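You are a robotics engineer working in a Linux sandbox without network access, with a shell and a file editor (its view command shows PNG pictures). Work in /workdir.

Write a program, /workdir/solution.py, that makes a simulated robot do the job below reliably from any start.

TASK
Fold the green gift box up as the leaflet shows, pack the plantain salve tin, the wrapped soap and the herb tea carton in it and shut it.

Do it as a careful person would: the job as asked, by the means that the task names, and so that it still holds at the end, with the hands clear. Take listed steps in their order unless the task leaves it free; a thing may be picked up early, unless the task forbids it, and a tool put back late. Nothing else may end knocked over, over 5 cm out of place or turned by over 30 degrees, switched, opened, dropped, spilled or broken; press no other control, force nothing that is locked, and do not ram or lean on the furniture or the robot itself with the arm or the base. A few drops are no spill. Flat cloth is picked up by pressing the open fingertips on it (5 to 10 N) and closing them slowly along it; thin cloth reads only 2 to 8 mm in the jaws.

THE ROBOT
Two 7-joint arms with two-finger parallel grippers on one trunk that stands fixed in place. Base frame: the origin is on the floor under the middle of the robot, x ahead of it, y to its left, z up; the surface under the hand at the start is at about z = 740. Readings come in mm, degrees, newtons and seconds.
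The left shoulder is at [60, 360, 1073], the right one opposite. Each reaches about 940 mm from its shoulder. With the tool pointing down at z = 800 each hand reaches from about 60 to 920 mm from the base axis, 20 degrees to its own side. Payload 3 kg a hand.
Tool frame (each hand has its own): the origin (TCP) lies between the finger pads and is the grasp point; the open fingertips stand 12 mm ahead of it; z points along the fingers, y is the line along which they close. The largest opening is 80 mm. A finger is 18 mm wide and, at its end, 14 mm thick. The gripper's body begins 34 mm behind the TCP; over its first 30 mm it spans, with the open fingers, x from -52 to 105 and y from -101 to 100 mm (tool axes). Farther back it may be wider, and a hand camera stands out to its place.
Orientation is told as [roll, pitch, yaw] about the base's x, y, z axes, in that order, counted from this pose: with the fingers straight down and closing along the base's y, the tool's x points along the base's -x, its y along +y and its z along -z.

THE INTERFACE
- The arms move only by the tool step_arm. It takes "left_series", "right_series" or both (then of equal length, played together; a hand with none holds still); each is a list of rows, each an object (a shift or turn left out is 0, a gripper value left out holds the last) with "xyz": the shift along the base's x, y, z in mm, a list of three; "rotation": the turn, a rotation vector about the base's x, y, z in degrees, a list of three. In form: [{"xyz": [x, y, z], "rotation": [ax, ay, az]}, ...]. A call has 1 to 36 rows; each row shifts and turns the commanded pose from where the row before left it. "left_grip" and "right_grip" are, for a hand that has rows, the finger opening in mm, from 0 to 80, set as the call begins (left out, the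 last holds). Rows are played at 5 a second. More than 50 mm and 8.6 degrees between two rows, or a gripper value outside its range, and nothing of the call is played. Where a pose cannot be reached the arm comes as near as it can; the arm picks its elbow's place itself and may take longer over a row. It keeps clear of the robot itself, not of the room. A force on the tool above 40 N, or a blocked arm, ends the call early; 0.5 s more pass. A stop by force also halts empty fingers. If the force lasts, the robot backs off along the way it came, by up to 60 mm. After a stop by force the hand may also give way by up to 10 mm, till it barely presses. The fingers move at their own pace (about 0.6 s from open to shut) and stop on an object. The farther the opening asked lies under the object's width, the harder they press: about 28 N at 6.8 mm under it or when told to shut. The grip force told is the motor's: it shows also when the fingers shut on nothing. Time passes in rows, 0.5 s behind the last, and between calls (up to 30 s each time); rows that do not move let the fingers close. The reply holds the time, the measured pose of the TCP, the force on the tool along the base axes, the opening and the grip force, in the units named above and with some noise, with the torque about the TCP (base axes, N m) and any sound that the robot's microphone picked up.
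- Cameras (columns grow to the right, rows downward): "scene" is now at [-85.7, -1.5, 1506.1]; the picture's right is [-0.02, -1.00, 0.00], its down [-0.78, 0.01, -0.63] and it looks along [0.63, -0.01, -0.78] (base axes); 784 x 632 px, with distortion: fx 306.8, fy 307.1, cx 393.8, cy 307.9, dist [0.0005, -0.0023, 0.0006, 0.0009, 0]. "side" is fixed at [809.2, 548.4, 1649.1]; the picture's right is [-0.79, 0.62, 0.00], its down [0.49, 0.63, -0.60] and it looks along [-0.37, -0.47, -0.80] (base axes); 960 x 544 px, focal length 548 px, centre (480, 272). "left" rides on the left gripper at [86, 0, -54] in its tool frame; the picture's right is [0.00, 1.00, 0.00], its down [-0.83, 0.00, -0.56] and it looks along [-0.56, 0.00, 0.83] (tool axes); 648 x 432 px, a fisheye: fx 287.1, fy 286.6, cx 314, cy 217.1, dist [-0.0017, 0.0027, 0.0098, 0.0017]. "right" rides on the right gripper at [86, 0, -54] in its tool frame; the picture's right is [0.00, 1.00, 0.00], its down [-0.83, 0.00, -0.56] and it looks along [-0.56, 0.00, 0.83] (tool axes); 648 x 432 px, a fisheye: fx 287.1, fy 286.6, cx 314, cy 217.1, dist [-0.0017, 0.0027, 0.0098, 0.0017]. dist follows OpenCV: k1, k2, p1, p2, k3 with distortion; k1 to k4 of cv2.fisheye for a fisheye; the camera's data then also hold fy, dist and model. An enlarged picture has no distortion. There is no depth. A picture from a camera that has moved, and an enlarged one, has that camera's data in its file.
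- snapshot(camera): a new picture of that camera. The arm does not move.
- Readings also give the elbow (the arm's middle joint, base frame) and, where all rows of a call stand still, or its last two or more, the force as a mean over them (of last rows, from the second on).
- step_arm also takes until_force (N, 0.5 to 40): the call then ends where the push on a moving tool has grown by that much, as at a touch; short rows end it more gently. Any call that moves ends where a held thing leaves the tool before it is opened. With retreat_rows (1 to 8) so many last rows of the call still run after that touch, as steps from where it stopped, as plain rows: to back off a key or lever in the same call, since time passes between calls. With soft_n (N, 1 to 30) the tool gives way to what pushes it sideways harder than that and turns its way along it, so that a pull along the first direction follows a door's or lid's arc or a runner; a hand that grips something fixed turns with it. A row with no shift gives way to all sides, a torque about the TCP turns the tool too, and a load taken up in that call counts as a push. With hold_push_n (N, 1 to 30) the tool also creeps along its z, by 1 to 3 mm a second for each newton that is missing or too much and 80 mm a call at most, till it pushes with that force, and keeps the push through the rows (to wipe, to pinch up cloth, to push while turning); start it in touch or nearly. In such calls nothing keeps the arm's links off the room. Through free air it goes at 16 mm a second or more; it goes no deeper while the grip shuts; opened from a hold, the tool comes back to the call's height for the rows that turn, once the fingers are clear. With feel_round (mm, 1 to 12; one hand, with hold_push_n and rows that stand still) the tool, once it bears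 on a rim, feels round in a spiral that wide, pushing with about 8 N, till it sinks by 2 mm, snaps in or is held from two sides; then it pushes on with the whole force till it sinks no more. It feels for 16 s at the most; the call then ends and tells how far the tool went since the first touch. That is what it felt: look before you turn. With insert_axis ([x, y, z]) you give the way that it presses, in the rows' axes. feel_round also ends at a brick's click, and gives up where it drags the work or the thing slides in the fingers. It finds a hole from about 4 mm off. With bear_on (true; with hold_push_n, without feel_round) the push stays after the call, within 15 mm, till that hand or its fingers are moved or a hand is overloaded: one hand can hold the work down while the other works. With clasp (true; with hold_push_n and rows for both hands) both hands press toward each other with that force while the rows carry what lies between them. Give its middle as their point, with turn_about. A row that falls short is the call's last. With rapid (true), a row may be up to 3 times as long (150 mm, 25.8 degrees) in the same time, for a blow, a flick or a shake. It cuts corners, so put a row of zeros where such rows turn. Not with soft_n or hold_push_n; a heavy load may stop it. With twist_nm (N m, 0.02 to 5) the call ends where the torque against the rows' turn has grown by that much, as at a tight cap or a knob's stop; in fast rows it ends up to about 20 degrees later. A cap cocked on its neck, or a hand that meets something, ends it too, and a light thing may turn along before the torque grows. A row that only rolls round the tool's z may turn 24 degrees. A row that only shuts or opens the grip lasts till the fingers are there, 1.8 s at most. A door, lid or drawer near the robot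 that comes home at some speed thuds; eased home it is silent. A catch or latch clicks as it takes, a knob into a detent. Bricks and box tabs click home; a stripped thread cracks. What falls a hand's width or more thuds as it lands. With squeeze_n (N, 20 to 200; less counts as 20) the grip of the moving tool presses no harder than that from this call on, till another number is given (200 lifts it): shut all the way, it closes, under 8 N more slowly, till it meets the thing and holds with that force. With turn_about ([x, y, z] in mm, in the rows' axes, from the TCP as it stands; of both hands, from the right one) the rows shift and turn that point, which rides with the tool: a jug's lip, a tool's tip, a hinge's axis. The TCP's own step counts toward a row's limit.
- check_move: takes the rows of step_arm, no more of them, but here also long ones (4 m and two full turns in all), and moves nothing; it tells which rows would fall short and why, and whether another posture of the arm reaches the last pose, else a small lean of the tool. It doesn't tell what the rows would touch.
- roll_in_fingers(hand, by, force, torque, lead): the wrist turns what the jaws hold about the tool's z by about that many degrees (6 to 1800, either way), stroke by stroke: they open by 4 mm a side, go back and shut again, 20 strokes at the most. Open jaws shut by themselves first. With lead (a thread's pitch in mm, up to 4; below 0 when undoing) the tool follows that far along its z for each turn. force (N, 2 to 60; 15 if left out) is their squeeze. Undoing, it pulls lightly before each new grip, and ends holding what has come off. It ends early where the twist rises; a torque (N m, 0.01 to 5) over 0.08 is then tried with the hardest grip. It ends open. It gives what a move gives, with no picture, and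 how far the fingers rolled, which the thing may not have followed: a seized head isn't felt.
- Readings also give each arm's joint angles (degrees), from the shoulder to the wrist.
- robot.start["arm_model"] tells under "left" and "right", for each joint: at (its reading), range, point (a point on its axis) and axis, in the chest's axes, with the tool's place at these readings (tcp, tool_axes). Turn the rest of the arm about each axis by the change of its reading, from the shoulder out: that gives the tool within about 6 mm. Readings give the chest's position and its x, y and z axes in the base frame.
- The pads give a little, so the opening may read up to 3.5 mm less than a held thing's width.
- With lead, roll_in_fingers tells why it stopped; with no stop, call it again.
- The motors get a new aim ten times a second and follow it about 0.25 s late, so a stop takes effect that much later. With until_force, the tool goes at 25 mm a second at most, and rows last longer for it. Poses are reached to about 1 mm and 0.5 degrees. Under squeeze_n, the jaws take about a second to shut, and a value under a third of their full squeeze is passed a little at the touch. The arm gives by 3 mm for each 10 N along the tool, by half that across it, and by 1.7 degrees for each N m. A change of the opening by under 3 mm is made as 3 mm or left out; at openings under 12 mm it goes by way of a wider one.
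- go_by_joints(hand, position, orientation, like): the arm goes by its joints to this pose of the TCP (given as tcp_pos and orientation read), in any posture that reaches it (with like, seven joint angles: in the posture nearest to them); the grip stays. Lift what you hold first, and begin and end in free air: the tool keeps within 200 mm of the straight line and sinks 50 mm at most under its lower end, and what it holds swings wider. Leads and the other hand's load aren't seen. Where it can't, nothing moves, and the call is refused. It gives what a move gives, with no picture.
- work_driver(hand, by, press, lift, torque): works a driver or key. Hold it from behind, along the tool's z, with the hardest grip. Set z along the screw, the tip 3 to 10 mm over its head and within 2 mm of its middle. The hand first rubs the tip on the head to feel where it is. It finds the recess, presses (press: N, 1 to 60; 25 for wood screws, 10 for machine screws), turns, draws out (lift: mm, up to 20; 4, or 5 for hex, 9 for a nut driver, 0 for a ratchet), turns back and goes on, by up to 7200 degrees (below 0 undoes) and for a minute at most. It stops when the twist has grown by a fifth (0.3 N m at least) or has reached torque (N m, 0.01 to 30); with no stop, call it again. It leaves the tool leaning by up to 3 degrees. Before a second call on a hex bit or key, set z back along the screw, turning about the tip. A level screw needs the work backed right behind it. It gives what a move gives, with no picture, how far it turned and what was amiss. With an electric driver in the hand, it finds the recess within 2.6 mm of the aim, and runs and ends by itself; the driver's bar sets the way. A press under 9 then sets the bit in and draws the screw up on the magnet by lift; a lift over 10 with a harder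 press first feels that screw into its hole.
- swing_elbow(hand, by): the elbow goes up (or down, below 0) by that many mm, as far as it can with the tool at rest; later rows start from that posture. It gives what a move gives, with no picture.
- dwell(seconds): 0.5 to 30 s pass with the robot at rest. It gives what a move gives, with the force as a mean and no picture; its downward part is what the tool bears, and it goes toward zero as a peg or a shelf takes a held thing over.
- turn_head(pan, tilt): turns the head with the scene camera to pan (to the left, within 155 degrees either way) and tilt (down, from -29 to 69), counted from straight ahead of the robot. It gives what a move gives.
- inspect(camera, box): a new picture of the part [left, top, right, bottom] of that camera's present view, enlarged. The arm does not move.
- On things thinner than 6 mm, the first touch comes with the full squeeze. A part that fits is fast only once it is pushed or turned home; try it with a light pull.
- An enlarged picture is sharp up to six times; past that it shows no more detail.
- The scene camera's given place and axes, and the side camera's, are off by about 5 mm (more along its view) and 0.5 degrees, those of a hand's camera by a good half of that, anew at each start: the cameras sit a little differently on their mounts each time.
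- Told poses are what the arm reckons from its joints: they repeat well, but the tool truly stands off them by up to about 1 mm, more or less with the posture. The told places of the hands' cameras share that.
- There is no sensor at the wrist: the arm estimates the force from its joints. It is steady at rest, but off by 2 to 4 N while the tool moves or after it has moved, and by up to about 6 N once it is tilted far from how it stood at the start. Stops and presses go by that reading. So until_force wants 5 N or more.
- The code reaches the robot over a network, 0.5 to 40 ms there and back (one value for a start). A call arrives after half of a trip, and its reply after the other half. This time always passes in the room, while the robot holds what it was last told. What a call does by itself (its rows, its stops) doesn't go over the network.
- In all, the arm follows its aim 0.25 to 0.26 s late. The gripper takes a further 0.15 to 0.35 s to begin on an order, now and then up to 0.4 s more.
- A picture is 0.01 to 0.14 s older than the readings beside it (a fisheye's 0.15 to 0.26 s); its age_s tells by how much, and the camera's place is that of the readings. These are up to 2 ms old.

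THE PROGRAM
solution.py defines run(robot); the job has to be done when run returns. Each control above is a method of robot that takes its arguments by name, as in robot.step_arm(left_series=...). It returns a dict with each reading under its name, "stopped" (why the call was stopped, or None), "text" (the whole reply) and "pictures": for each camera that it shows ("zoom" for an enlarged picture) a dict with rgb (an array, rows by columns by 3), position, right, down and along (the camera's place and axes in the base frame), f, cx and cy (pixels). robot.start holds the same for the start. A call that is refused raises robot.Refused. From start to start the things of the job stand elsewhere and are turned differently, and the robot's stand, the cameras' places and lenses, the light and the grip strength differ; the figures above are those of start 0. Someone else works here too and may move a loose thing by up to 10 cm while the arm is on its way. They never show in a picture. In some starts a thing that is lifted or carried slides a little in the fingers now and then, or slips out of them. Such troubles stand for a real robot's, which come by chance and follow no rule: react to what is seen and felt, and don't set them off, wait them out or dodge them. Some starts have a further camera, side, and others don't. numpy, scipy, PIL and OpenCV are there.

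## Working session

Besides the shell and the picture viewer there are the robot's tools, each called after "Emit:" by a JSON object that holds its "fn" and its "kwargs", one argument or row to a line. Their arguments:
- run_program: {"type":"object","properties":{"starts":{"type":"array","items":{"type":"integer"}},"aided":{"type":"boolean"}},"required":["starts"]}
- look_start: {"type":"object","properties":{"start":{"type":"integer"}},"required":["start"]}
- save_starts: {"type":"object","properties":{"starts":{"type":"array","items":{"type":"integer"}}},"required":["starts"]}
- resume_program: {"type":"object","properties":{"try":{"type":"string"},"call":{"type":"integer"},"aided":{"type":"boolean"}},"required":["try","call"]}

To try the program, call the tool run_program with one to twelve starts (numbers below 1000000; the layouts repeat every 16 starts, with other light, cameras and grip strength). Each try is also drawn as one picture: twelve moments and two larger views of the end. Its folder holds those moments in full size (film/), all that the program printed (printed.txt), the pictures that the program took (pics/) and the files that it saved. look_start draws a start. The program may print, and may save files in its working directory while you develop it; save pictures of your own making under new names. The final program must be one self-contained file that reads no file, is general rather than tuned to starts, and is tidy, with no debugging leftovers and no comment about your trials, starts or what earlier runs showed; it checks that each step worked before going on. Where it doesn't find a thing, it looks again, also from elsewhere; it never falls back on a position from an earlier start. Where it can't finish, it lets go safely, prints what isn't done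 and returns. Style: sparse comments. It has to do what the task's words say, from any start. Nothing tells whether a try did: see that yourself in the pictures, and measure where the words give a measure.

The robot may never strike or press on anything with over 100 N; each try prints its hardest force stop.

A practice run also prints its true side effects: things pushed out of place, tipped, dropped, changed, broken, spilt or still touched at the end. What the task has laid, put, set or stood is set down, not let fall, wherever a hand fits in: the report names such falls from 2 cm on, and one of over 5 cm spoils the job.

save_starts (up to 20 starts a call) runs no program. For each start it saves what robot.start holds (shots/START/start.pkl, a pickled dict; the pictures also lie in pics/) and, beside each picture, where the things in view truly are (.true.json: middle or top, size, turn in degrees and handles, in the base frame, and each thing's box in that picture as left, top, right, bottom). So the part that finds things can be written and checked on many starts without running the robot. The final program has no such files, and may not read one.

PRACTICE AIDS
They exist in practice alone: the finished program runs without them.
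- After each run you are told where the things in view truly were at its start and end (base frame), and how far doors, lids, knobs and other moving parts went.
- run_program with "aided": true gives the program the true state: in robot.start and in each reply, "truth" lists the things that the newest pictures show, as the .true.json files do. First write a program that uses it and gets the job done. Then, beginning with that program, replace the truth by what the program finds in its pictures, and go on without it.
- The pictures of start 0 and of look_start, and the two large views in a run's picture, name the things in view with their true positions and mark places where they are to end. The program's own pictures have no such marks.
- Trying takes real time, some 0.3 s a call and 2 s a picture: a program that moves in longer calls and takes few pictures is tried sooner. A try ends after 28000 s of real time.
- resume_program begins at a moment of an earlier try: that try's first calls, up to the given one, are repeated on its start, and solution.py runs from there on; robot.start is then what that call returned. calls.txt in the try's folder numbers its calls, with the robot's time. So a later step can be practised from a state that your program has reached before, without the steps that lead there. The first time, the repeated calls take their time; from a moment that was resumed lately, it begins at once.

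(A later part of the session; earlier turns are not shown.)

Emit:
{"fn": "run_program", "kwargs": {
  "starts": [6,7,8,9,10,12,13,14],
  "aided": true
}}

```text
start 6: the program ran to its end; ended at 1012 s after 587 calls; force stops 11, the hardest at 46 N; side effects: none; picture: runs/077_start6/film.png
truly, at the start (base frame, mm): green gift box middle [555.0, -118.0, 741.0], turned -67.0 degrees; plantain salve tin middle [521.0, 139.0, 749.0], turned -34.0 degrees; green gift box inside top [559.0, -116.0, 743.0], turned -67.0 degrees; wrapped soap middle [707.0, 159.0, 749.0], turned 163.0 degrees; herb tea carton middle [736.0, -338.0, 749.0], turned 9.0 degrees; green gift box right inner wall middle [628.0, -288.0, 741.0], turned to 0.0 degrees (shut 90.0, open 0.0); green gift box right wall top middle [616.0, -259.0, 741.0], turned to 0.0 degrees (shut 90.0, open 0.0); green gift box right front ear middle [526.0, -253.0, 741.0], turned to -0.0 degrees (shut 90.0, open 0.0); green gift box right outer wall middle [603.0, -230.0, 741.0], turned to -0.0 degrees (shut 90.0, open 0.0); green gift box right back ear middle [673.0, -190.0, 741.0], turned to 0.0 degrees (shut 90.0, open 0.0); green gift box left lid wing middle [663.0, 40.0, 741.0], turned to 0.0 degrees (shut 90.0, open 0.0); green gift box front wall middle [481.0, -149.0, 741.0], turned to -0.0 degrees (shut 90.0, open 0.0); green gift box left back ear middle [584.0, 17.0, 741.0], turned to 0.0 degrees (shut 90.0, open 0.0); green gift box left inner wall middle [482.0, 53.0, 741.0], turned to 0.0 degrees (shut 90.0, open 0.0); green gift box left wall top middle [495.0, 24.0, 741.0], turned to 0.0 degrees (shut 90.0, open 0.0); green gift box left outer wall middle [507.0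, -5.0, 741.0], turned to -0.0 degrees (shut 90.0, open 0.0)
truly, at the end (base frame, mm): green gift box middle [479.0, 0.0, 741.0], turned -102.0 degrees; plantain salve tin middle [478.0, -2.0, 752.0], turned -51.0 degrees; green gift box inside top [483.0, -1.0, 743.0], turned -102.0 degrees; wrapped soap middle [488.0, 50.0, 752.0], turned 164.0 degrees; herb tea carton middle [465.0, -53.0, 752.0], turned -10.0 degrees; green gift box right lid wing middle [471.0, -84.0, 836.0], turned to 86.5 degrees (shut 90.0, open 0.0); green gift box left lid wing middle [507.0, 79.0, 836.0], turned to 86.4 degrees (shut 90.0, open 0.0); green gift box right wall top middle [460.0, -88.0, 798.0], turned to 93.8 degrees (shut 90.0, open 0.0); green gift box left wall top middle [499.0, 88.0, 798.0], turned to 93.9 degrees (shut 90.0, open 0.0); green gift box right back ear middle [488.0, -95.0, 768.0], turned to 89.5 degrees (shut 90.0, open 0.0); green gift box left front ear middle [470.0, 94.0, 769.0], turned to 89.5 degrees (shut 90.0, open 0.0); green gift box right outer wall middle [459.0, -92.0, 770.0], turned to 89.5 degrees (shut 90.0, open 0.0); green gift box left outer wall middle [499.0, 91.0, 770.0], turned to 89.5 degrees (shut 90.0, open 0.0); green gift box right inner wall middle [461.0, -85.0, 770.0], turned to 85.5 degrees (shut 90.0, open 0.0); green gift box left inner wall middle [498.0, 84.0, 770.0], turned to 85.4 degrees (shut 90.0, open 0.0); green gift box right front ear middle [431.0, -82.0, 769.0], turned to 89.5 degrees (shut 90.0, open 0.0)
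truly, parts that move: green gift box right inner wall turns from 90 (shut) to 0 (open) degrees: 0 at the start, 0 to 108.9 on the way, 85.5 at the end; green gift box right wall top turns from 90 (shut) to 0 (open) degrees: 0 at the start, 0 to 95 on the way, 93.8 at the end; green gift box right front ear turns from 90 (shut) to 0 (open) degrees: -0 at the start, -13.7 to 132.2 on the way, 89.5 at the end; green gift box right outer wall turns from 90 (shut) to 0 (open) degrees: -0 at the start, -0 to 90.4 on the way, 89.5 at the end; green gift box right back ear turns from 90 (shut) to 0 (open) degrees: 0 at the start, -28.1 to 135.4 on the way, 89.5 at the end; green gift box left lid wing turns from 90 (shut) to 0 (open) degrees: 0 at the start, -0.2 to 149.7 on the way, 86.4 at the end; green gift box front wall turns from 90 (shut) to 0 (open) degrees: -0 at the start, -0 to 141.3 on the way, 90.2 at the end; green gift box left back ear turns from 90 (shut) to 0 (open) degrees: 0 at the start, -28.1 to 137 on the way, 89.5 at the end
the lid does not stay shut ['shut:1268']

start 7: the program ran to its end; ended at 918 s after 534 calls; force stops 1, the hardest at 40 N; side effects: none; picture: runs/077_start7/film.png
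truly, at the start (base frame, mm): green gift box middle [684.0, -72.0, 741.0], turned 135.0 degrees; plantain salve tin middle [877.0, 261.0, 749.0], turned -72.0 degrees; green gift box inside top [681.0, -75.0, 743.0], turned 135.0 degrees; wrapped soap middle [666.0, 176.0, 749.0], turned -130.0 degrees; herb tea carton middle [653.0, -355.0, 749.0], turned -120.0 degrees; green gift box tuck flap middle [518.0, -240.0, 741.0], turned to -0.0 degrees (shut 90.0, open 0.0); green gift box lid middle [571.0, -186.0, 741.0], turned to -0.0 degrees (shut 90.0, open 0.0); green gift box right lid wing middle [498.0, -114.0, 741.0], turned to 0.0 degrees (shut 90.0, open 0.0); green gift box left lid wing middle [644.0, -259.0, 741.0], turned to 0.0 degrees (shut 90.0, open 0.0); green gift box back wall middle [627.0, -130.0, 741.0], turned to -0.0 degrees (shut 90.0, open 0.0); green gift box right back ear middle [548.0, -49.0, 741.0], turned to 0.0 degrees (shut 90.0, open 0.0); green gift box left back ear middle [708.0, -208.0, 741.0], turned to 0.0 degrees (shut 90.0, open 0.0); green gift box right outer wall middle [598.0, 14.0, 741.0], turned to -0.0 degrees (shut 90.0, open 0.0); green gift box left outer wall middle [771.0, -158.0, 741.0], turned to -0.0 degrees (shut 90.0, open 0.0); green gift box right wall top middle [575.0, 36.0, 741.0], turned to 0.0 degrees (shut 90.0, open 0.0); green gift box left wall top middle [793.0, -181.0, 741.0], turned to 0.0 degrees (shut 90.0, open 0.0)
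truly, at the end (base frame, mm): green gift box middle [516.0, -10.0, 742.0], turned -94.0 degrees; plantain salve tin middle [517.0, -7.0, 752.0], turned -72.0 degrees; green gift box inside top [520.0, -11.0, 743.0], turned -94.0 degrees; wrapped soap middle [519.0, 43.0, 752.0], turned 173.0 degrees; herb tea carton middle [510.0, -62.0, 753.0], turned 178.0 degrees; green gift box right wall top middle [510.0, -100.0, 798.0], turned to 93.7 degrees (shut 90.0, open 0.0); green gift box right outer wall middle [509.0, -104.0, 770.0], turned to 89.5 degrees (shut 90.0, open 0.0); green gift box right front ear middle [480.0, -98.0, 769.0], turned to 89.4 degrees (shut 90.0, open 0.0); green gift box left wall top middle [523.0, 80.0, 798.0], turned to 95.0 degrees (shut 90.0, open 0.0); green gift box right back ear middle [539.0, -102.0, 768.0], turned to 89.5 degrees (shut 90.0, open 0.0); green gift box right inner wall middle [510.0, -96.0, 770.0], turned to 85.6 degrees (shut 90.0, open 0.0); green gift box right lid wing middle [511.0, -92.0, 775.0], turned to 88.9 degrees (shut 90.0, open 0.0); green gift box left front ear middle [493.0, 82.0, 769.0], turned to 89.4 degrees (shut 90.0, open 0.0); green gift box left outer wall middle [523.0, 83.0, 770.0], turned to 89.6 degrees (shut 90.0, open 0.0); green gift box left inner wall middle [523.0, 76.0, 770.0], turned to 85.2 degrees (shut 90.0, open 0.0); green gift box left lid wing middle [523.0, 72.0, 776.0], turned to 87.9 degrees (shut 90.0, open 0.0)
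truly, parts that move: green gift box tuck flap turns from 90 (shut) to 0 (open) degrees: -0 at the start, -0 to 110.7 on the way, 88.3 at the end; green gift box lid turns from 90 (shut) to 0 (open) degrees: -0 at the start, -0 to 91.3 on the way, 91.3 at the end; green gift box right lid wing turns from 90 (shut) to 0 (open) degrees: 0 at the start, 0 to 153.3 on the way, 88.9 at the end; green gift box left lid wing turns from 90 (shut) to 0 (open) degrees: 0 at the start, 0 to 151.2 on the way, 87.9 at the end; green gift box back wall turns from 90 (shut) to 0 (open) degrees: -0 at the start, -0 to 148.3 on the way, 91.3 at the end; green gift box right back ear turns from 90 (shut) to 0 (open) degrees: 0 at the start, -28.3 to 133 on the way, 89.5 at the end; green gift box left back ear turns from 90 (shut) to 0 (open) degrees: 0 at the start, -28.3 to 133.7 on the way, 89.5 at the end; green gift box right outer wall turns from 90 (shut) to 0 (open) degrees: -0 at the start, -0.3 to 90.5 on the way, 89.5 at the end

start 8: the program ran to its end; ended at 930 s after 540 calls; force stops 4, the hardest at 44 N; side effects: none; picture: runs/077_start8/film.png
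truly, at the start (base frame, mm): green gift box middle [576.0, -23.0, 741.0], turned -99.0 degrees; plantain salve tin middle [526.0, 216.0, 749.0], turned -160.0 degrees; green gift box inside top [580.0, -24.0, 743.0], turned -99.0 degrees; wrapped soap middle [716.0, 296.0, 749.0], turned -158.0 degrees; herb tea carton middle [737.0, -326.0, 749.0], turned 3.0 degrees; green gift box right inner wall middle [546.0, -206.0, 741.0], turned to 0.0 degrees (shut 90.0, open 0.0); green gift box right wall top middle [551.0, -175.0, 741.0], turned to 0.0 degrees (shut 90.0, open 0.0); green gift box right back ear middle [636.0, -147.0, 741.0], turned to 0.0 degrees (shut 90.0, open 0.0); green gift box right outer wall middle [556.0, -143.0, 741.0], turned to -0.0 degrees (shut 90.0, open 0.0); green gift box right lid wing middle [718.0, -151.0, 741.0], turned to 0.0 degrees (shut 90.0, open 0.0); green gift box left inner wall middle [606.0, 160.0, 741.0], turned to 0.0 degrees (shut 90.0, open 0.0); green gift box right front ear middle [479.0, -121.0, 741.0], turned to -0.0 degrees (shut 90.0, open 0.0); green gift box left wall top middle [601.0, 129.0, 741.0], turned to 0.0 degrees (shut 90.0, open 0.0); green gift box back wall middle [656.0, -36.0, 741.0], turned to -0.0 degrees (shut 90.0, open 0.0); green gift box left front ear middle [516.0, 101.0, 741.0], turned to -0.0 degrees (shut 90.0, open 0.0); green gift box left outer wall middle [596.0, 97.0, 741.0], turned to -0.0 degrees (shut 90.0, open 0.0)
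truly, at the end (base frame, mm): green gift box middle [508.0, -3.0, 741.0], turned -96.0 degrees; plantain salve tin middle [508.0, -1.0, 752.0], turned -163.0 degrees; green gift box inside top [512.0, -3.0, 743.0], turned -96.0 degrees; wrapped soap middle [511.0, 50.0, 752.0], turned 172.0 degrees; herb tea carton middle [501.0, -54.0, 752.0], turned -3.0 degrees; green gift box right lid wing middle [510.0, -85.0, 836.0], turned to 92.2 degrees (shut 90.0, open 0.0); green gift box left lid wing middle [527.0, 78.0, 836.0], turned to 87.8 degrees (shut 90.0, open 0.0); green gift box right wall top middle [498.0, -93.0, 798.0], turned to 93.8 degrees (shut 90.0, open 0.0); green gift box left wall top middle [517.0, 87.0, 798.0], turned to 93.4 degrees (shut 90.0, open 0.0); green gift box right outer wall middle [498.0, -96.0, 770.0], turned to 89.5 degrees (shut 90.0, open 0.0); green gift box right back ear middle [527.0, -95.0, 768.0], turned to 89.5 degrees (shut 90.0, open 0.0); green gift box left front ear middle [488.0, 90.0, 769.0], turned to 89.5 degrees (shut 90.0, open 0.0); green gift box left outer wall middle [517.0, 90.0, 770.0], turned to 89.5 degrees (shut 90.0, open 0.0); green gift box right inner wall middle [499.0, -89.0, 770.0], turned to 85.4 degrees (shut 90.0, open 0.0); green gift box right front ear middle [469.0, -89.0, 769.0], turned to 89.5 degrees (shut 90.0, open 0.0); green gift box left inner wall middle [516.0, 83.0, 770.0], turned to 85.9 degrees (shut 90.0, open 0.0)
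truly, parts that move: green gift box right inner wall turns from 90 (shut) to 0 (open) degrees: 0 at the start, 0 to 113.9 on the way, 85.4 at the end; green gift box right wall top turns from 90 (shut) to 0 (open) degrees: 0 at the start, 0 to 95 on the way, 93.8 at the end; green gift box right back ear turns from 90 (shut) to 0 (open) degrees: 0 at the start, -16.6 to 136.2 on the way, 89.5 at the end; green gift box right outer wall turns from 90 (shut) to 0 (open) degrees: -0 at the start, -0 to 90.5 on the way, 89.5 at the end; green gift box right lid wing turns from 90 (shut) to 0 (open) degrees: 0 at the start, 0 to 155.7 on the way, 92.2 at the end; green gift box left inner wall turns from 90 (shut) to 0 (open) degrees: 0 at the start, 0 to 106.6 on the way, 85.9 at the end; green gift box right front ear turns from 90 (shut) to 0 (open) degrees: -0 at the start, -13.2 to 131.9 on the way, 89.5 at the end; green gift box left wall top turns from 90 (shut) to 0 (open) degrees: 0 at the start, -0.1 to 99.5 on the way, 93.4 at the end
the lid does not stay shut ['shut:1268']

start 9: the program ran to its end; ended at 872 s after 500 calls; force stops 1, the hardest at 40 N; side effects: none; picture: runs/077_start9/film.png
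truly, at the start (base frame, mm): green gift box middle [599.0, 170.0, 741.0], turned -137.0 degrees; plantain salve tin middle [524.0, 409.0, 749.0], turned -115.0 degrees; green gift box inside top [601.0, 167.0, 743.0], turned -137.0 degrees; wrapped soap middle [744.0, 420.0, 749.0], turned 59.0 degrees; herb tea carton middle [588.0, -175.0, 749.0], turned -167.0 degrees; green gift box right lid wing middle [633.0, -18.0, 741.0], turned to 0.0 degrees (shut 90.0, open 0.0); green gift box right back ear middle [570.0, 35.0, 741.0], turned to 0.0 degrees (shut 90.0, open 0.0); green gift box front wall middle [544.0, 229.0, 741.0], turned to 0.0 degrees (shut 90.0, open 0.0); green gift box left front ear middle [627.0, 305.0, 741.0], turned to -0.0 degrees (shut 90.0, open 0.0); green gift box right inner wall middle [463.0, 44.0, 741.0], turned to 0.0 degrees (shut 90.0, open 0.0); green gift box right wall top middle [486.0, 65.0, 741.0], turned to 0.0 degrees (shut 90.0, open 0.0); green gift box right outer wall middle [509.0, 87.0, 741.0], turned to -0.0 degrees (shut 90.0, open 0.0); green gift box right front ear middle [462.0, 151.0, 741.0], turned to -0.0 degrees (shut 90.0, open 0.0); green gift box lid middle [708.0, 53.0, 741.0], turned to -0.0 degrees (shut 90.0, open 0.0); green gift box tuck flap middle [760.0, -3.0, 741.0], turned to -0.0 degrees (shut 90.0, open 0.0); green gift box back wall middle [654.0, 111.0, 741.0], turned to -0.0 degrees (shut 90.0, open 0.0)
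truly, at the end (base frame, mm): green gift box middle [521.0, 56.0, 742.0], turned -89.0 degrees; plantain salve tin middle [523.0, 59.0, 752.0], turned -117.0 degrees; green gift box inside top [525.0, 56.0, 743.0], turned -89.0 degrees; wrapped soap middle [519.0, 111.0, 752.0], turned -2.0 degrees; herb tea carton middle [521.0, 2.0, 753.0], turned -176.0 degrees; green gift box left wall top middle [520.0, 146.0, 798.0], turned to 95.0 degrees (shut 90.0, open 0.0); green gift box left outer wall middle [520.0, 149.0, 770.0], turned to 89.6 degrees (shut 90.0, open 0.0); green gift box left front ear middle [490.0, 145.0, 769.0], turned to 89.4 degrees (shut 90.0, open 0.0); green gift box left lid wing middle [520.0, 138.0, 776.0], turned to 88.6 degrees (shut 90.0, open 0.0); green gift box left inner wall middle [520.0, 143.0, 770.0], turned to 85.3 degrees (shut 90.0, open 0.0); green gift box left back ear middle [549.0, 147.0, 768.0], turned to 89.5 degrees (shut 90.0, open 0.0); green gift box lid middle [522.0, 56.0, 796.0], turned to 91.3 degrees (shut 90.0, open 0.0); green gift box front wall middle [468.0, 55.0, 770.0], turned to 89.1 degrees (shut 90.0, open 0.0); green gift box tuck flap middle [471.0, 55.0, 769.0], turned to 88.3 degrees (shut 90.0, open 0.0); green gift box right wall top middle [523.0, -34.0, 798.0], turned to 94.9 degrees (shut 90.0, open 0.0); green gift box back wall middle [573.0, 57.0, 770.0], turned to 91.3 degrees (shut 90.0, open 0.0)
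truly, parts that move: green gift box right lid wing turns from 90 (shut) to 0 (open) degrees: 0 at the start, 0 to 145.3 on the way, 88.1 at the end; green gift box right back ear turns from 90 (shut) to 0 (open) degrees: 0 at the start, -48.7 to 139.1 on the way, 89.4 at the end; green gift box front wall turns from 90 (shut) to 0 (open) degrees: 0 at the start, 0 to 140.1 on the way, 89.1 at the end; green gift box left front ear turns from 90 (shut) to 0 (open) degrees: -0 at the start, -11.2 to 130.5 on the way, 89.4 at the end; green gift box right inner wall turns from 90 (shut) to 0 (open) degrees: 0 at the start, 0 to 110.9 on the way, 85.1 at the end; green gift box right wall top turns from 90 (shut) to 0 (open) degrees: 0 at the start, 0 to 98.2 on the way, 94.9 at the end; green gift box right outer wall turns from 90 (shut) to 0 (open) degrees: -0 at the start, -0 to 90.4 on the way, 89.5 at the end; green gift box right front ear turns from 90 (shut) to 0 (open) degrees: -0 at the start, -11.2 to 130.8 on the way, 89.5 at the end

start 10: the program ran to its end; ended at 895 s after 526 calls; force stops 2, the hardest at 47 N; side effects: none; picture: runs/077_start10/film.png
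truly, at the start (base frame, mm): green gift box middle [617.0, 93.0, 741.0], turned 173.0 degrees; plantain salve tin middle [423.0, 277.0, 749.0], turned -139.0 degrees; green gift box inside top [617.0, 89.0, 743.0], turned 173.0 degrees; wrapped soap middle [447.0, 419.0, 749.0], turned -166.0 degrees; herb tea carton middle [547.0, -271.0, 749.0], turned -131.0 degrees; green gift box right front ear middle [516.0, 186.0, 741.0], turned to -0.0 degrees (shut 90.0, open 0.0); green gift box tuck flap middle [587.0, -141.0, 741.0], turned to -0.0 degrees (shut 90.0, open 0.0); green gift box lid middle [597.0, -66.0, 741.0], turned to -0.0 degrees (shut 90.0, open 0.0); green gift box front wall middle [628.0, 173.0, 741.0], turned to 0.0 degrees (shut 90.0, open 0.0); green gift box right lid wing middle [495.0, -53.0, 741.0], turned to 0.0 degrees (shut 90.0, open 0.0); green gift box left lid wing middle [699.0, -80.0, 741.0], turned to 0.0 degrees (shut 90.0, open 0.0); green gift box back wall middle [607.0, 12.0, 741.0], turned to -0.0 degrees (shut 90.0, open 0.0); green gift box right back ear middle [495.0, 28.0, 741.0], turned to 0.0 degrees (shut 90.0, open 0.0); green gift box right outer wall middle [496.0, 109.0, 741.0], turned to -0.0 degrees (shut 90.0, open 0.0); green gift box right wall top middle [465.0, 113.0, 741.0], turned to 0.0 degrees (shut 90.0, open 0.0); green gift box right inner wall middle [434.0, 117.0, 741.0], turned to 0.0 degrees (shut 90.0, open 0.0)
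truly, at the end (base frame, mm): green gift box middle [445.0, 3.0, 742.0], turned -93.0 degrees; plantain salve tin middle [445.0, 6.0, 752.0], turned -144.0 degrees; green gift box inside top [449.0, 2.0, 743.0], turned -93.0 degrees; wrapped soap middle [447.0, 57.0, 752.0], turned 174.0 degrees; herb tea carton middle [441.0, -49.0, 753.0], turned 179.0 degrees; green gift box left wall top middle [450.0, 93.0, 798.0], turned to 94.9 degrees (shut 90.0, open 0.0); green gift box right wall top middle [440.0, -87.0, 798.0], turned to 94.9 degrees (shut 90.0, open 0.0); green gift box left outer wall middle [451.0, 96.0, 770.0], turned to 89.6 degrees (shut 90.0, open 0.0); green gift box left back ear middle [479.0, 91.0, 768.0], turned to 89.5 degrees (shut 90.0, open 0.0); green gift box left inner wall middle [450.0, 89.0, 770.0], turned to 85.4 degrees (shut 90.0, open 0.0); green gift box left front ear middle [420.0, 94.0, 769.0], turned to 89.4 degrees (shut 90.0, open 0.0); green gift box left lid wing middle [451.0, 85.0, 776.0], turned to 87.8 degrees (shut 90.0, open 0.0); green gift box right outer wall middle [440.0, -91.0, 770.0], turned to 89.6 degrees (shut 90.0, open 0.0); green gift box right back ear middle [469.0, -89.0, 768.0], turned to 89.5 degrees (shut 90.0, open 0.0); green gift box right inner wall middle [440.0, -84.0, 770.0], turned to 85.3 degrees (shut 90.0, open 0.0); green gift box right lid wing middle [441.0, -80.0, 775.0], turned to 87.9 degrees (shut 90.0, open 0.0)
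truly, parts that move: green gift box right front ear turns from 90 (shut) to 0 (open) degrees: -0 at the start, -12.9 to 135.2 on the way, 89.5 at the end; green gift box tuck flap turns from 90 (shut) to 0 (open) degrees: -0 at the start, -0 to 107.2 on the way, 88.3 at the end; green gift box lid turns from 90 (shut) to 0 (open) degrees: -0 at the start, -0 to 91.3 on the way, 91.3 at the end; green gift box front wall turns from 90 (shut) to 0 (open) degrees: 0 at the start, 0 to 141 on the way, 89.1 at the end; green gift box right lid wing turns from 90 (shut) to 0 (open) degrees: 0 at the start, 0 to 150.1 on the way, 87.9 at the end; green gift box left lid wing turns from 90 (shut) to 0 (open) degrees: 0 at the start, -0.3 to 150.8 on the way, 87.8 at the end; green gift box back wall turns from 90 (shut) to 0 (open) degrees: -0 at the start, -0 to 150.1 on the way, 91.3 at the end; green gift box right back ear turns from 90 (shut) to 0 (open) degrees: 0 at the start, -35.7 to 139.4 on the way, 89.5 at the end

start 12: the program ran to its end; ended at 954 s after 566 calls; force stops 5, the hardest at 45 N; side effects: none; picture: runs/077_start12/film.png
truly, at the start (base frame, mm): green gift box middle [707.0, -9.0, 741.0], turned 63.0 degrees; plantain salve tin middle [510.0, 262.0, 749.0], turned -156.0 degrees; green gift box inside top [703.0, -7.0, 743.0], turned 63.0 degrees; wrapped soap middle [648.0, 229.0, 749.0], turned -41.0 degrees; herb tea carton middle [570.0, -288.0, 749.0], turned 111.0 degrees; green gift box right lid wing middle [611.0, 156.0, 741.0], turned to 0.0 degrees (shut 90.0, open 0.0); green gift box right back ear middle [688.0, 128.0, 741.0], turned to 0.0 degrees (shut 90.0, open 0.0); green gift box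 left inner wall middle [622.0, -174.0, 741.0], turned to 0.0 degrees (shut 90.0, open 0.0); green gift box left wall top middle [636.0, -146.0, 741.0], turned to 0.0 degrees (shut 90.0, open 0.0); green gift box tuck flap middle [497.0, 99.0, 741.0], turned to -0.0 degrees (shut 90.0, open 0.0); green gift box left outer wall middle [651.0, -117.0, 741.0], turned to -0.0 degrees (shut 90.0, open 0.0); green gift box left front ear middle [726.0, -146.0, 741.0], turned to -0.0 degrees (shut 90.0, open 0.0); green gift box lid middle [564.0, 65.0, 741.0], turned to -0.0 degrees (shut 90.0, open 0.0); green gift box right inner wall middle [791.0, 156.0, 741.0], turned to 0.0 degrees (shut 90.0, open 0.0); green gift box right wall top middle [777.0, 128.0, 741.0], turned to 0.0 degrees (shut 90.0, open 0.0); green gift box left back ear middle [584.0, -73.0, 741.0], turned to 0.0 degrees (shut 90.0, open 0.0)
truly, at the end (base frame, mm): green gift box middle [500.0, -3.0, 741.0], turned -90.0 degrees; plantain salve tin middle [501.0, 0.0, 752.0], turned -160.0 degrees; green gift box inside top [504.0, -3.0, 743.0], turned -90.0 degrees; wrapped soap middle [499.0, 51.0, 752.0], turned -3.0 degrees; herb tea carton middle [499.0, -56.0, 752.0], turned 2.0 degrees; green gift box right lid wing middle [510.0, -85.0, 836.0], turned to 89.2 degrees (shut 90.0, open 0.0); green gift box left lid wing middle [510.0, 80.0, 836.0], turned to 87.7 degrees (shut 90.0, open 0.0); green gift box right wall top middle [500.0, -93.0, 798.0], turned to 93.7 degrees (shut 90.0, open 0.0); green gift box left wall top middle [500.0, 87.0, 798.0], turned to 93.9 degrees (shut 90.0, open 0.0); green gift box right outer wall middle [500.0, -96.0, 770.0], turned to 89.5 degrees (shut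 90.0, open 0.0); green gift box right front ear middle [471.0, -93.0, 769.0], turned to 89.5 degrees (shut 90.0, open 0.0); green gift box left outer wall middle [500.0, 91.0, 770.0], turned to 89.5 degrees (shut 90.0, open 0.0); green gift box right inner wall middle [500.0, -89.0, 770.0], turned to 85.5 degrees (shut 90.0, open 0.0); green gift box right back ear middle [529.0, -93.0, 768.0], turned to 89.5 degrees (shut 90.0, open 0.0); green gift box left front ear middle [471.0, 87.0, 769.0], turned to 89.5 degrees (shut 90.0, open 0.0); green gift box left inner wall middle [500.0, 84.0, 770.0], turned to 85.4 degrees (shut 90.0, open 0.0)
truly, parts that move: green gift box right lid wing turns from 90 (shut) to 0 (open) degrees: 0 at the start, 0 to 153.2 on the way, 89.2 at the end; green gift box right back ear turns from 90 (shut) to 0 (open) degrees: 0 at the start, -29.6 to 139 on the way, 89.5 at the end; green gift box left inner wall turns from 90 (shut) to 0 (open) degrees: 0 at the start, 0 to 108.1 on the way, 85.4 at the end; green gift box left wall top turns from 90 (shut) to 0 (open) degrees: 0 at the start, -0.1 to 99.4 on the way, 93.9 at the end; green gift box tuck flap turns from 90 (shut) to 0 (open) degrees: -0 at the start, -0 to 120.3 on the way, 70.5 at the end; green gift box left outer wall turns from 90 (shut) to 0 (open) degrees: -0 at the start, -0 to 90.4 on the way, 89.5 at the end; green gift box left front ear turns from 90 (shut) to 0 (open) degrees: -0 at the start, -13 to 132.7 on the way, 89.5 at the end; green gift box lid turns from 90 (shut) to 0 (open) degrees: -0 at the start, -0 to 45.1 on the way, 24.8 at the end
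the lid does not stay shut ['shut:1268']

start 13: the program ran to its end; ended at 150 s after 124 calls; force stops 3, the hardest at 62 N; side effects: gift flap is still touched; picture: runs/077_start13/film.png
truly, at the start (base frame, mm): green gift box middle [505.0, -92.0, 741.0], turned -52.0 degrees; plantain salve tin middle [573.0, 215.0, 749.0], turned 123.0 degrees; green gift box inside top [508.0, -90.0, 743.0], turned -52.0 degrees; wrapped soap middle [699.0, 197.0, 749.0], turned -63.0 degrees; herb tea carton middle [424.0, -301.0, 749.0], turned 173.0 degrees; green gift box right inner wall middle [619.0, -238.0, 741.0], turned to 0.0 degrees (shut 90.0, open 0.0); green gift box right wall top middle [600.0, -213.0, 741.0], turned to 0.0 degrees (shut 90.0, open 0.0); green gift box right front ear middle [512.0, -230.0, 741.0], turned to -0.0 degrees (shut 90.0, open 0.0); green gift box right outer wall middle [580.0, -188.0, 741.0], turned to -0.0 degrees (shut 90.0, open 0.0); green gift box right back ear middle [637.0, -132.0, 741.0], turned to 0.0 degrees (shut 90.0, open 0.0); green gift box left lid wing middle [567.0, 88.0, 741.0], turned to 0.0 degrees (shut 90.0, open 0.0); gift box leaflet middle [830.0, -240.0, 873.0], turned -108.0 degrees; green gift box front wall middle [441.0, -142.0, 741.0], turned to 0.0 degrees (shut 90.0, open 0.0); green gift box left back ear middle [497.0, 45.0, 741.0], turned to 0.0 degrees (shut 90.0, open 0.0); green gift box back wall middle [568.0, -42.0, 741.0], turned to -0.0 degrees (shut 90.0, open 0.0); green gift box right lid wing middle [695.0, -73.0, 741.0], turned to 0.0 degrees (shut 90.0, open 0.0)
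truly, at the end (base frame, mm): green gift box middle [214.0, -8.0, 94.0], turned -88.0 degrees; plantain salve tin middle [451.0, 327.0, 749.0], turned 123.0 degrees; wrapped soap middle [560.0, 327.0, 749.0], turned 0.0 degrees; herb tea carton middle [403.0, -334.0, 749.0], turned -178.0 degrees; gift box leaflet middle [830.0, -240.0, 873.0], turned -108.0 degrees
truly, parts that move: green gift box right inner wall turns from 90 (shut) to 0 (open) degrees: 0 at the start, 0 to 0 on the way, 0 at the end; green gift box right wall top turns from 90 (shut) to 0 (open) degrees: 0 at the start, 0 to 0 on the way, 0 at the end; green gift box right front ear turns from 90 (shut) to 0 (open) degrees: -0 at the start, -0 to -0 on the way, 0 at the end; green gift box right outer wall turns from 90 (shut) to 0 (open) degrees: -0 at the start, -0.9 to 0.2 on the way, -0.9 at the end; green gift box right back ear turns from 90 (shut) to 0 (open) degrees: 0 at the start, -0.1 to 0.1 on the way, 0 at the end; green gift box left lid wing turns from 90 (shut) to 0 (open) degrees: 0 at the start, 0 to 0.2 on the way, 0.2 at the end; green gift box front wall turns from 90 (shut) to 0 (open) degrees: 0 at the start, 0 to 0 on the way, 0 at the end; green gift box left back ear turns from 90 (shut) to 0 (open) degrees: 0 at the start, -0.5 to 0.1 on the way, 0.1 at the end
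the box is out of sight ['fold:1223', 'crease:1193', 'stroke:1189', 'look:677', 'fit_box:469', 'fit_edges:460', '__init__:411']

start 14: the program ran to its end; ended at 1089 s after 620 calls; force stops 6, the hardest at 46 N; side effects: none; picture: runs/077_start14/film.png
truly, at the start (base frame, mm): green gift box middle [547.0, -97.0, 741.0], turned -109.0 degrees; plantain salve tin middle [524.0, 192.0, 749.0], turned 2.0 degrees; green gift box inside top [551.0, -98.0, 743.0], turned -109.0 degrees; wrapped soap middle [680.0, 127.0, 749.0], turned 22.0 degrees; herb tea carton middle [584.0, -406.0, 749.0], turned 92.0 degrees; green gift box right back ear middle [584.0, -230.0, 741.0], turned to 0.0 degrees (shut 90.0, open 0.0); green gift box right wall top middle [495.0, -242.0, 741.0], turned to 0.0 degrees (shut 90.0, open 0.0); green gift box right inner wall middle [485.0, -272.0, 741.0], turned to 0.0 degrees (shut 90.0, open 0.0); green gift box right outer wall middle [506.0, -212.0, 741.0], turned to -0.0 degrees (shut 90.0, open 0.0); green gift box right lid wing middle [664.0, -248.0, 741.0], turned to 0.0 degrees (shut 90.0, open 0.0); green gift box right front ear middle [434.0, -177.0, 741.0], turned to -0.0 degrees (shut 90.0, open 0.0); green gift box back wall middle [623.0, -124.0, 741.0], turned to -0.0 degrees (shut 90.0, open 0.0); green gift box lid middle [698.0, -151.0, 741.0], turned to -0.0 degrees (shut 90.0, open 0.0); green gift box left inner wall middle [609.0, 77.0, 741.0], turned to 0.0 degrees (shut 90.0, open 0.0); green gift box left wall top middle [598.0, 48.0, 741.0], turned to 0.0 degrees (shut 90.0, open 0.0); green gift box front wall middle [471.0, -70.0, 741.0], turned to 0.0 degrees (shut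 90.0, open 0.0)
truly, at the end (base frame, mm): green gift box middle [436.0, -6.0, 741.0], turned -96.0 degrees; plantain salve tin middle [436.0, -6.0, 752.0], turned 2.0 degrees; green gift box inside top [440.0, -6.0, 743.0], turned -96.0 degrees; wrapped soap middle [439.0, 45.0, 752.0], turned -8.0 degrees; herb tea carton middle [429.0, -59.0, 752.0], turned -3.0 degrees; green gift box right lid wing middle [440.0, -90.0, 837.0], turned to 87.0 degrees (shut 90.0, open 0.0); green gift box left lid wing middle [456.0, 76.0, 837.0], turned to 86.1 degrees (shut 90.0, open 0.0); green gift box right wall top middle [427.0, -95.0, 798.0], turned to 93.8 degrees (shut 90.0, open 0.0); green gift box left wall top middle [445.0, 84.0, 798.0], turned to 93.7 degrees (shut 90.0, open 0.0); green gift box right back ear middle [456.0, -98.0, 768.0], turned to 89.5 degrees (shut 90.0, open 0.0); green gift box right outer wall middle [427.0, -99.0, 770.0], turned to 89.5 degrees (shut 90.0, open 0.0); green gift box right inner wall middle [428.0, -92.0, 770.0], turned to 85.5 degrees (shut 90.0, open 0.0); green gift box left outer wall middle [445.0, 87.0, 770.0], turned to 89.5 degrees (shut 90.0, open 0.0); green gift box right front ear middle [398.0, -92.0, 769.0], turned to 89.5 degrees (shut 90.0, open 0.0); green gift box left back ear middle [474.0, 81.0, 768.0], turned to 89.5 degrees (shut 90.0, open 0.0); green gift box left front ear middle [416.0, 87.0, 769.0], turned to 89.5 degrees (shut 90.0, open 0.0)
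truly, parts that move: green gift box right back ear turns from 90 (shut) to 0 (open) degrees: 0 at the start, -36 to 139.2 on the way, 89.5 at the end; green gift box right wall top turns from 90 (shut) to 0 (open) degrees: 0 at the start, -0.4 to 95 on the way, 93.8 at the end; green gift box right inner wall turns from 90 (shut) to 0 (open) degrees: 0 at the start, -0.3 to 111.7 on the way, 85.5 at the end; green gift box right outer wall turns from 90 (shut) to 0 (open) degrees: -0 at the start, -0 to 90.5 on the way, 89.5 at the end; green gift box right lid wing turns from 90 (shut) to 0 (open) degrees: 0 at the start, 0 to 148.4 on the way, 87 at the end; green gift box right front ear turns from 90 (shut) to 0 (open) degrees: -0 at the start, -13.1 to 132.4 on the way, 89.5 at the end; green gift box back wall turns from 90 (shut) to 0 (open) degrees: -0 at the start, -0 to 150.2 on the way, 91 at the end; green gift box lid turns from 90 (shut) to 0 (open) degrees: -0 at the start, -0.3 to 45.3 on the way, 23.3 at the end
the lid does not stay shut ['shut:1268']
```

```bash
cd /workdir && ls && wc -l src/*.py
```

```text
__pycache__
c.sh
chk.py
dev.sh
dry.py
e.sh
ed.py
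exp.py
full.py
geo.py
keep
kin.py
l.sh
lib.py
mk.sh
mont.py
ortho.py
pics
runs
shots
solution.py
src
st.py
start0
state.py
sts.py
summ.py
t1.py
t2.py
t3.py
t4.py
v
vlib.py
z.sh
  139 src/a_model.py
  161 src/b_arms.py
  281 src/c_sight.py
  130 src/d_bench.py
  317 src/e_fold.py
  139 src/f_pack.py
  101 src/g_job.py
  117 src/y_dev.py
 1385 total
# notes
Box frame: X long side (right +), Y toward lid, origin base centre, truth yaw -90 = lid away from robot. card ~3 thick, hinge z~741.4
hinges: front/back Y=+-52.4 (57 high); ears X=+-90 (46 long); outer X=+-93.2; top 150.2; inner 157.1 (56 long + tabs)
lid hinge Y=109.5; wings X=+-82; tuck hinge Y=211 (50 long). inside 142x78 at Y+4
tin d53x18, soap 70x44x18 (purple), carton 76x42x19 (yellow). leaflet 420 wide behind the blank
leaflet order: front+back walls, ears, outer walls, roll inner walls (tabs click), wings+tuck, lid
gripper = Franka hand; camera cube at tool x +75..105; black box at x -30..-52, z -45..-88
dev: lib.py + exp.py -> ./mk.sh lib.py exp.py -> solution.py ; mont.py out cols w files
```

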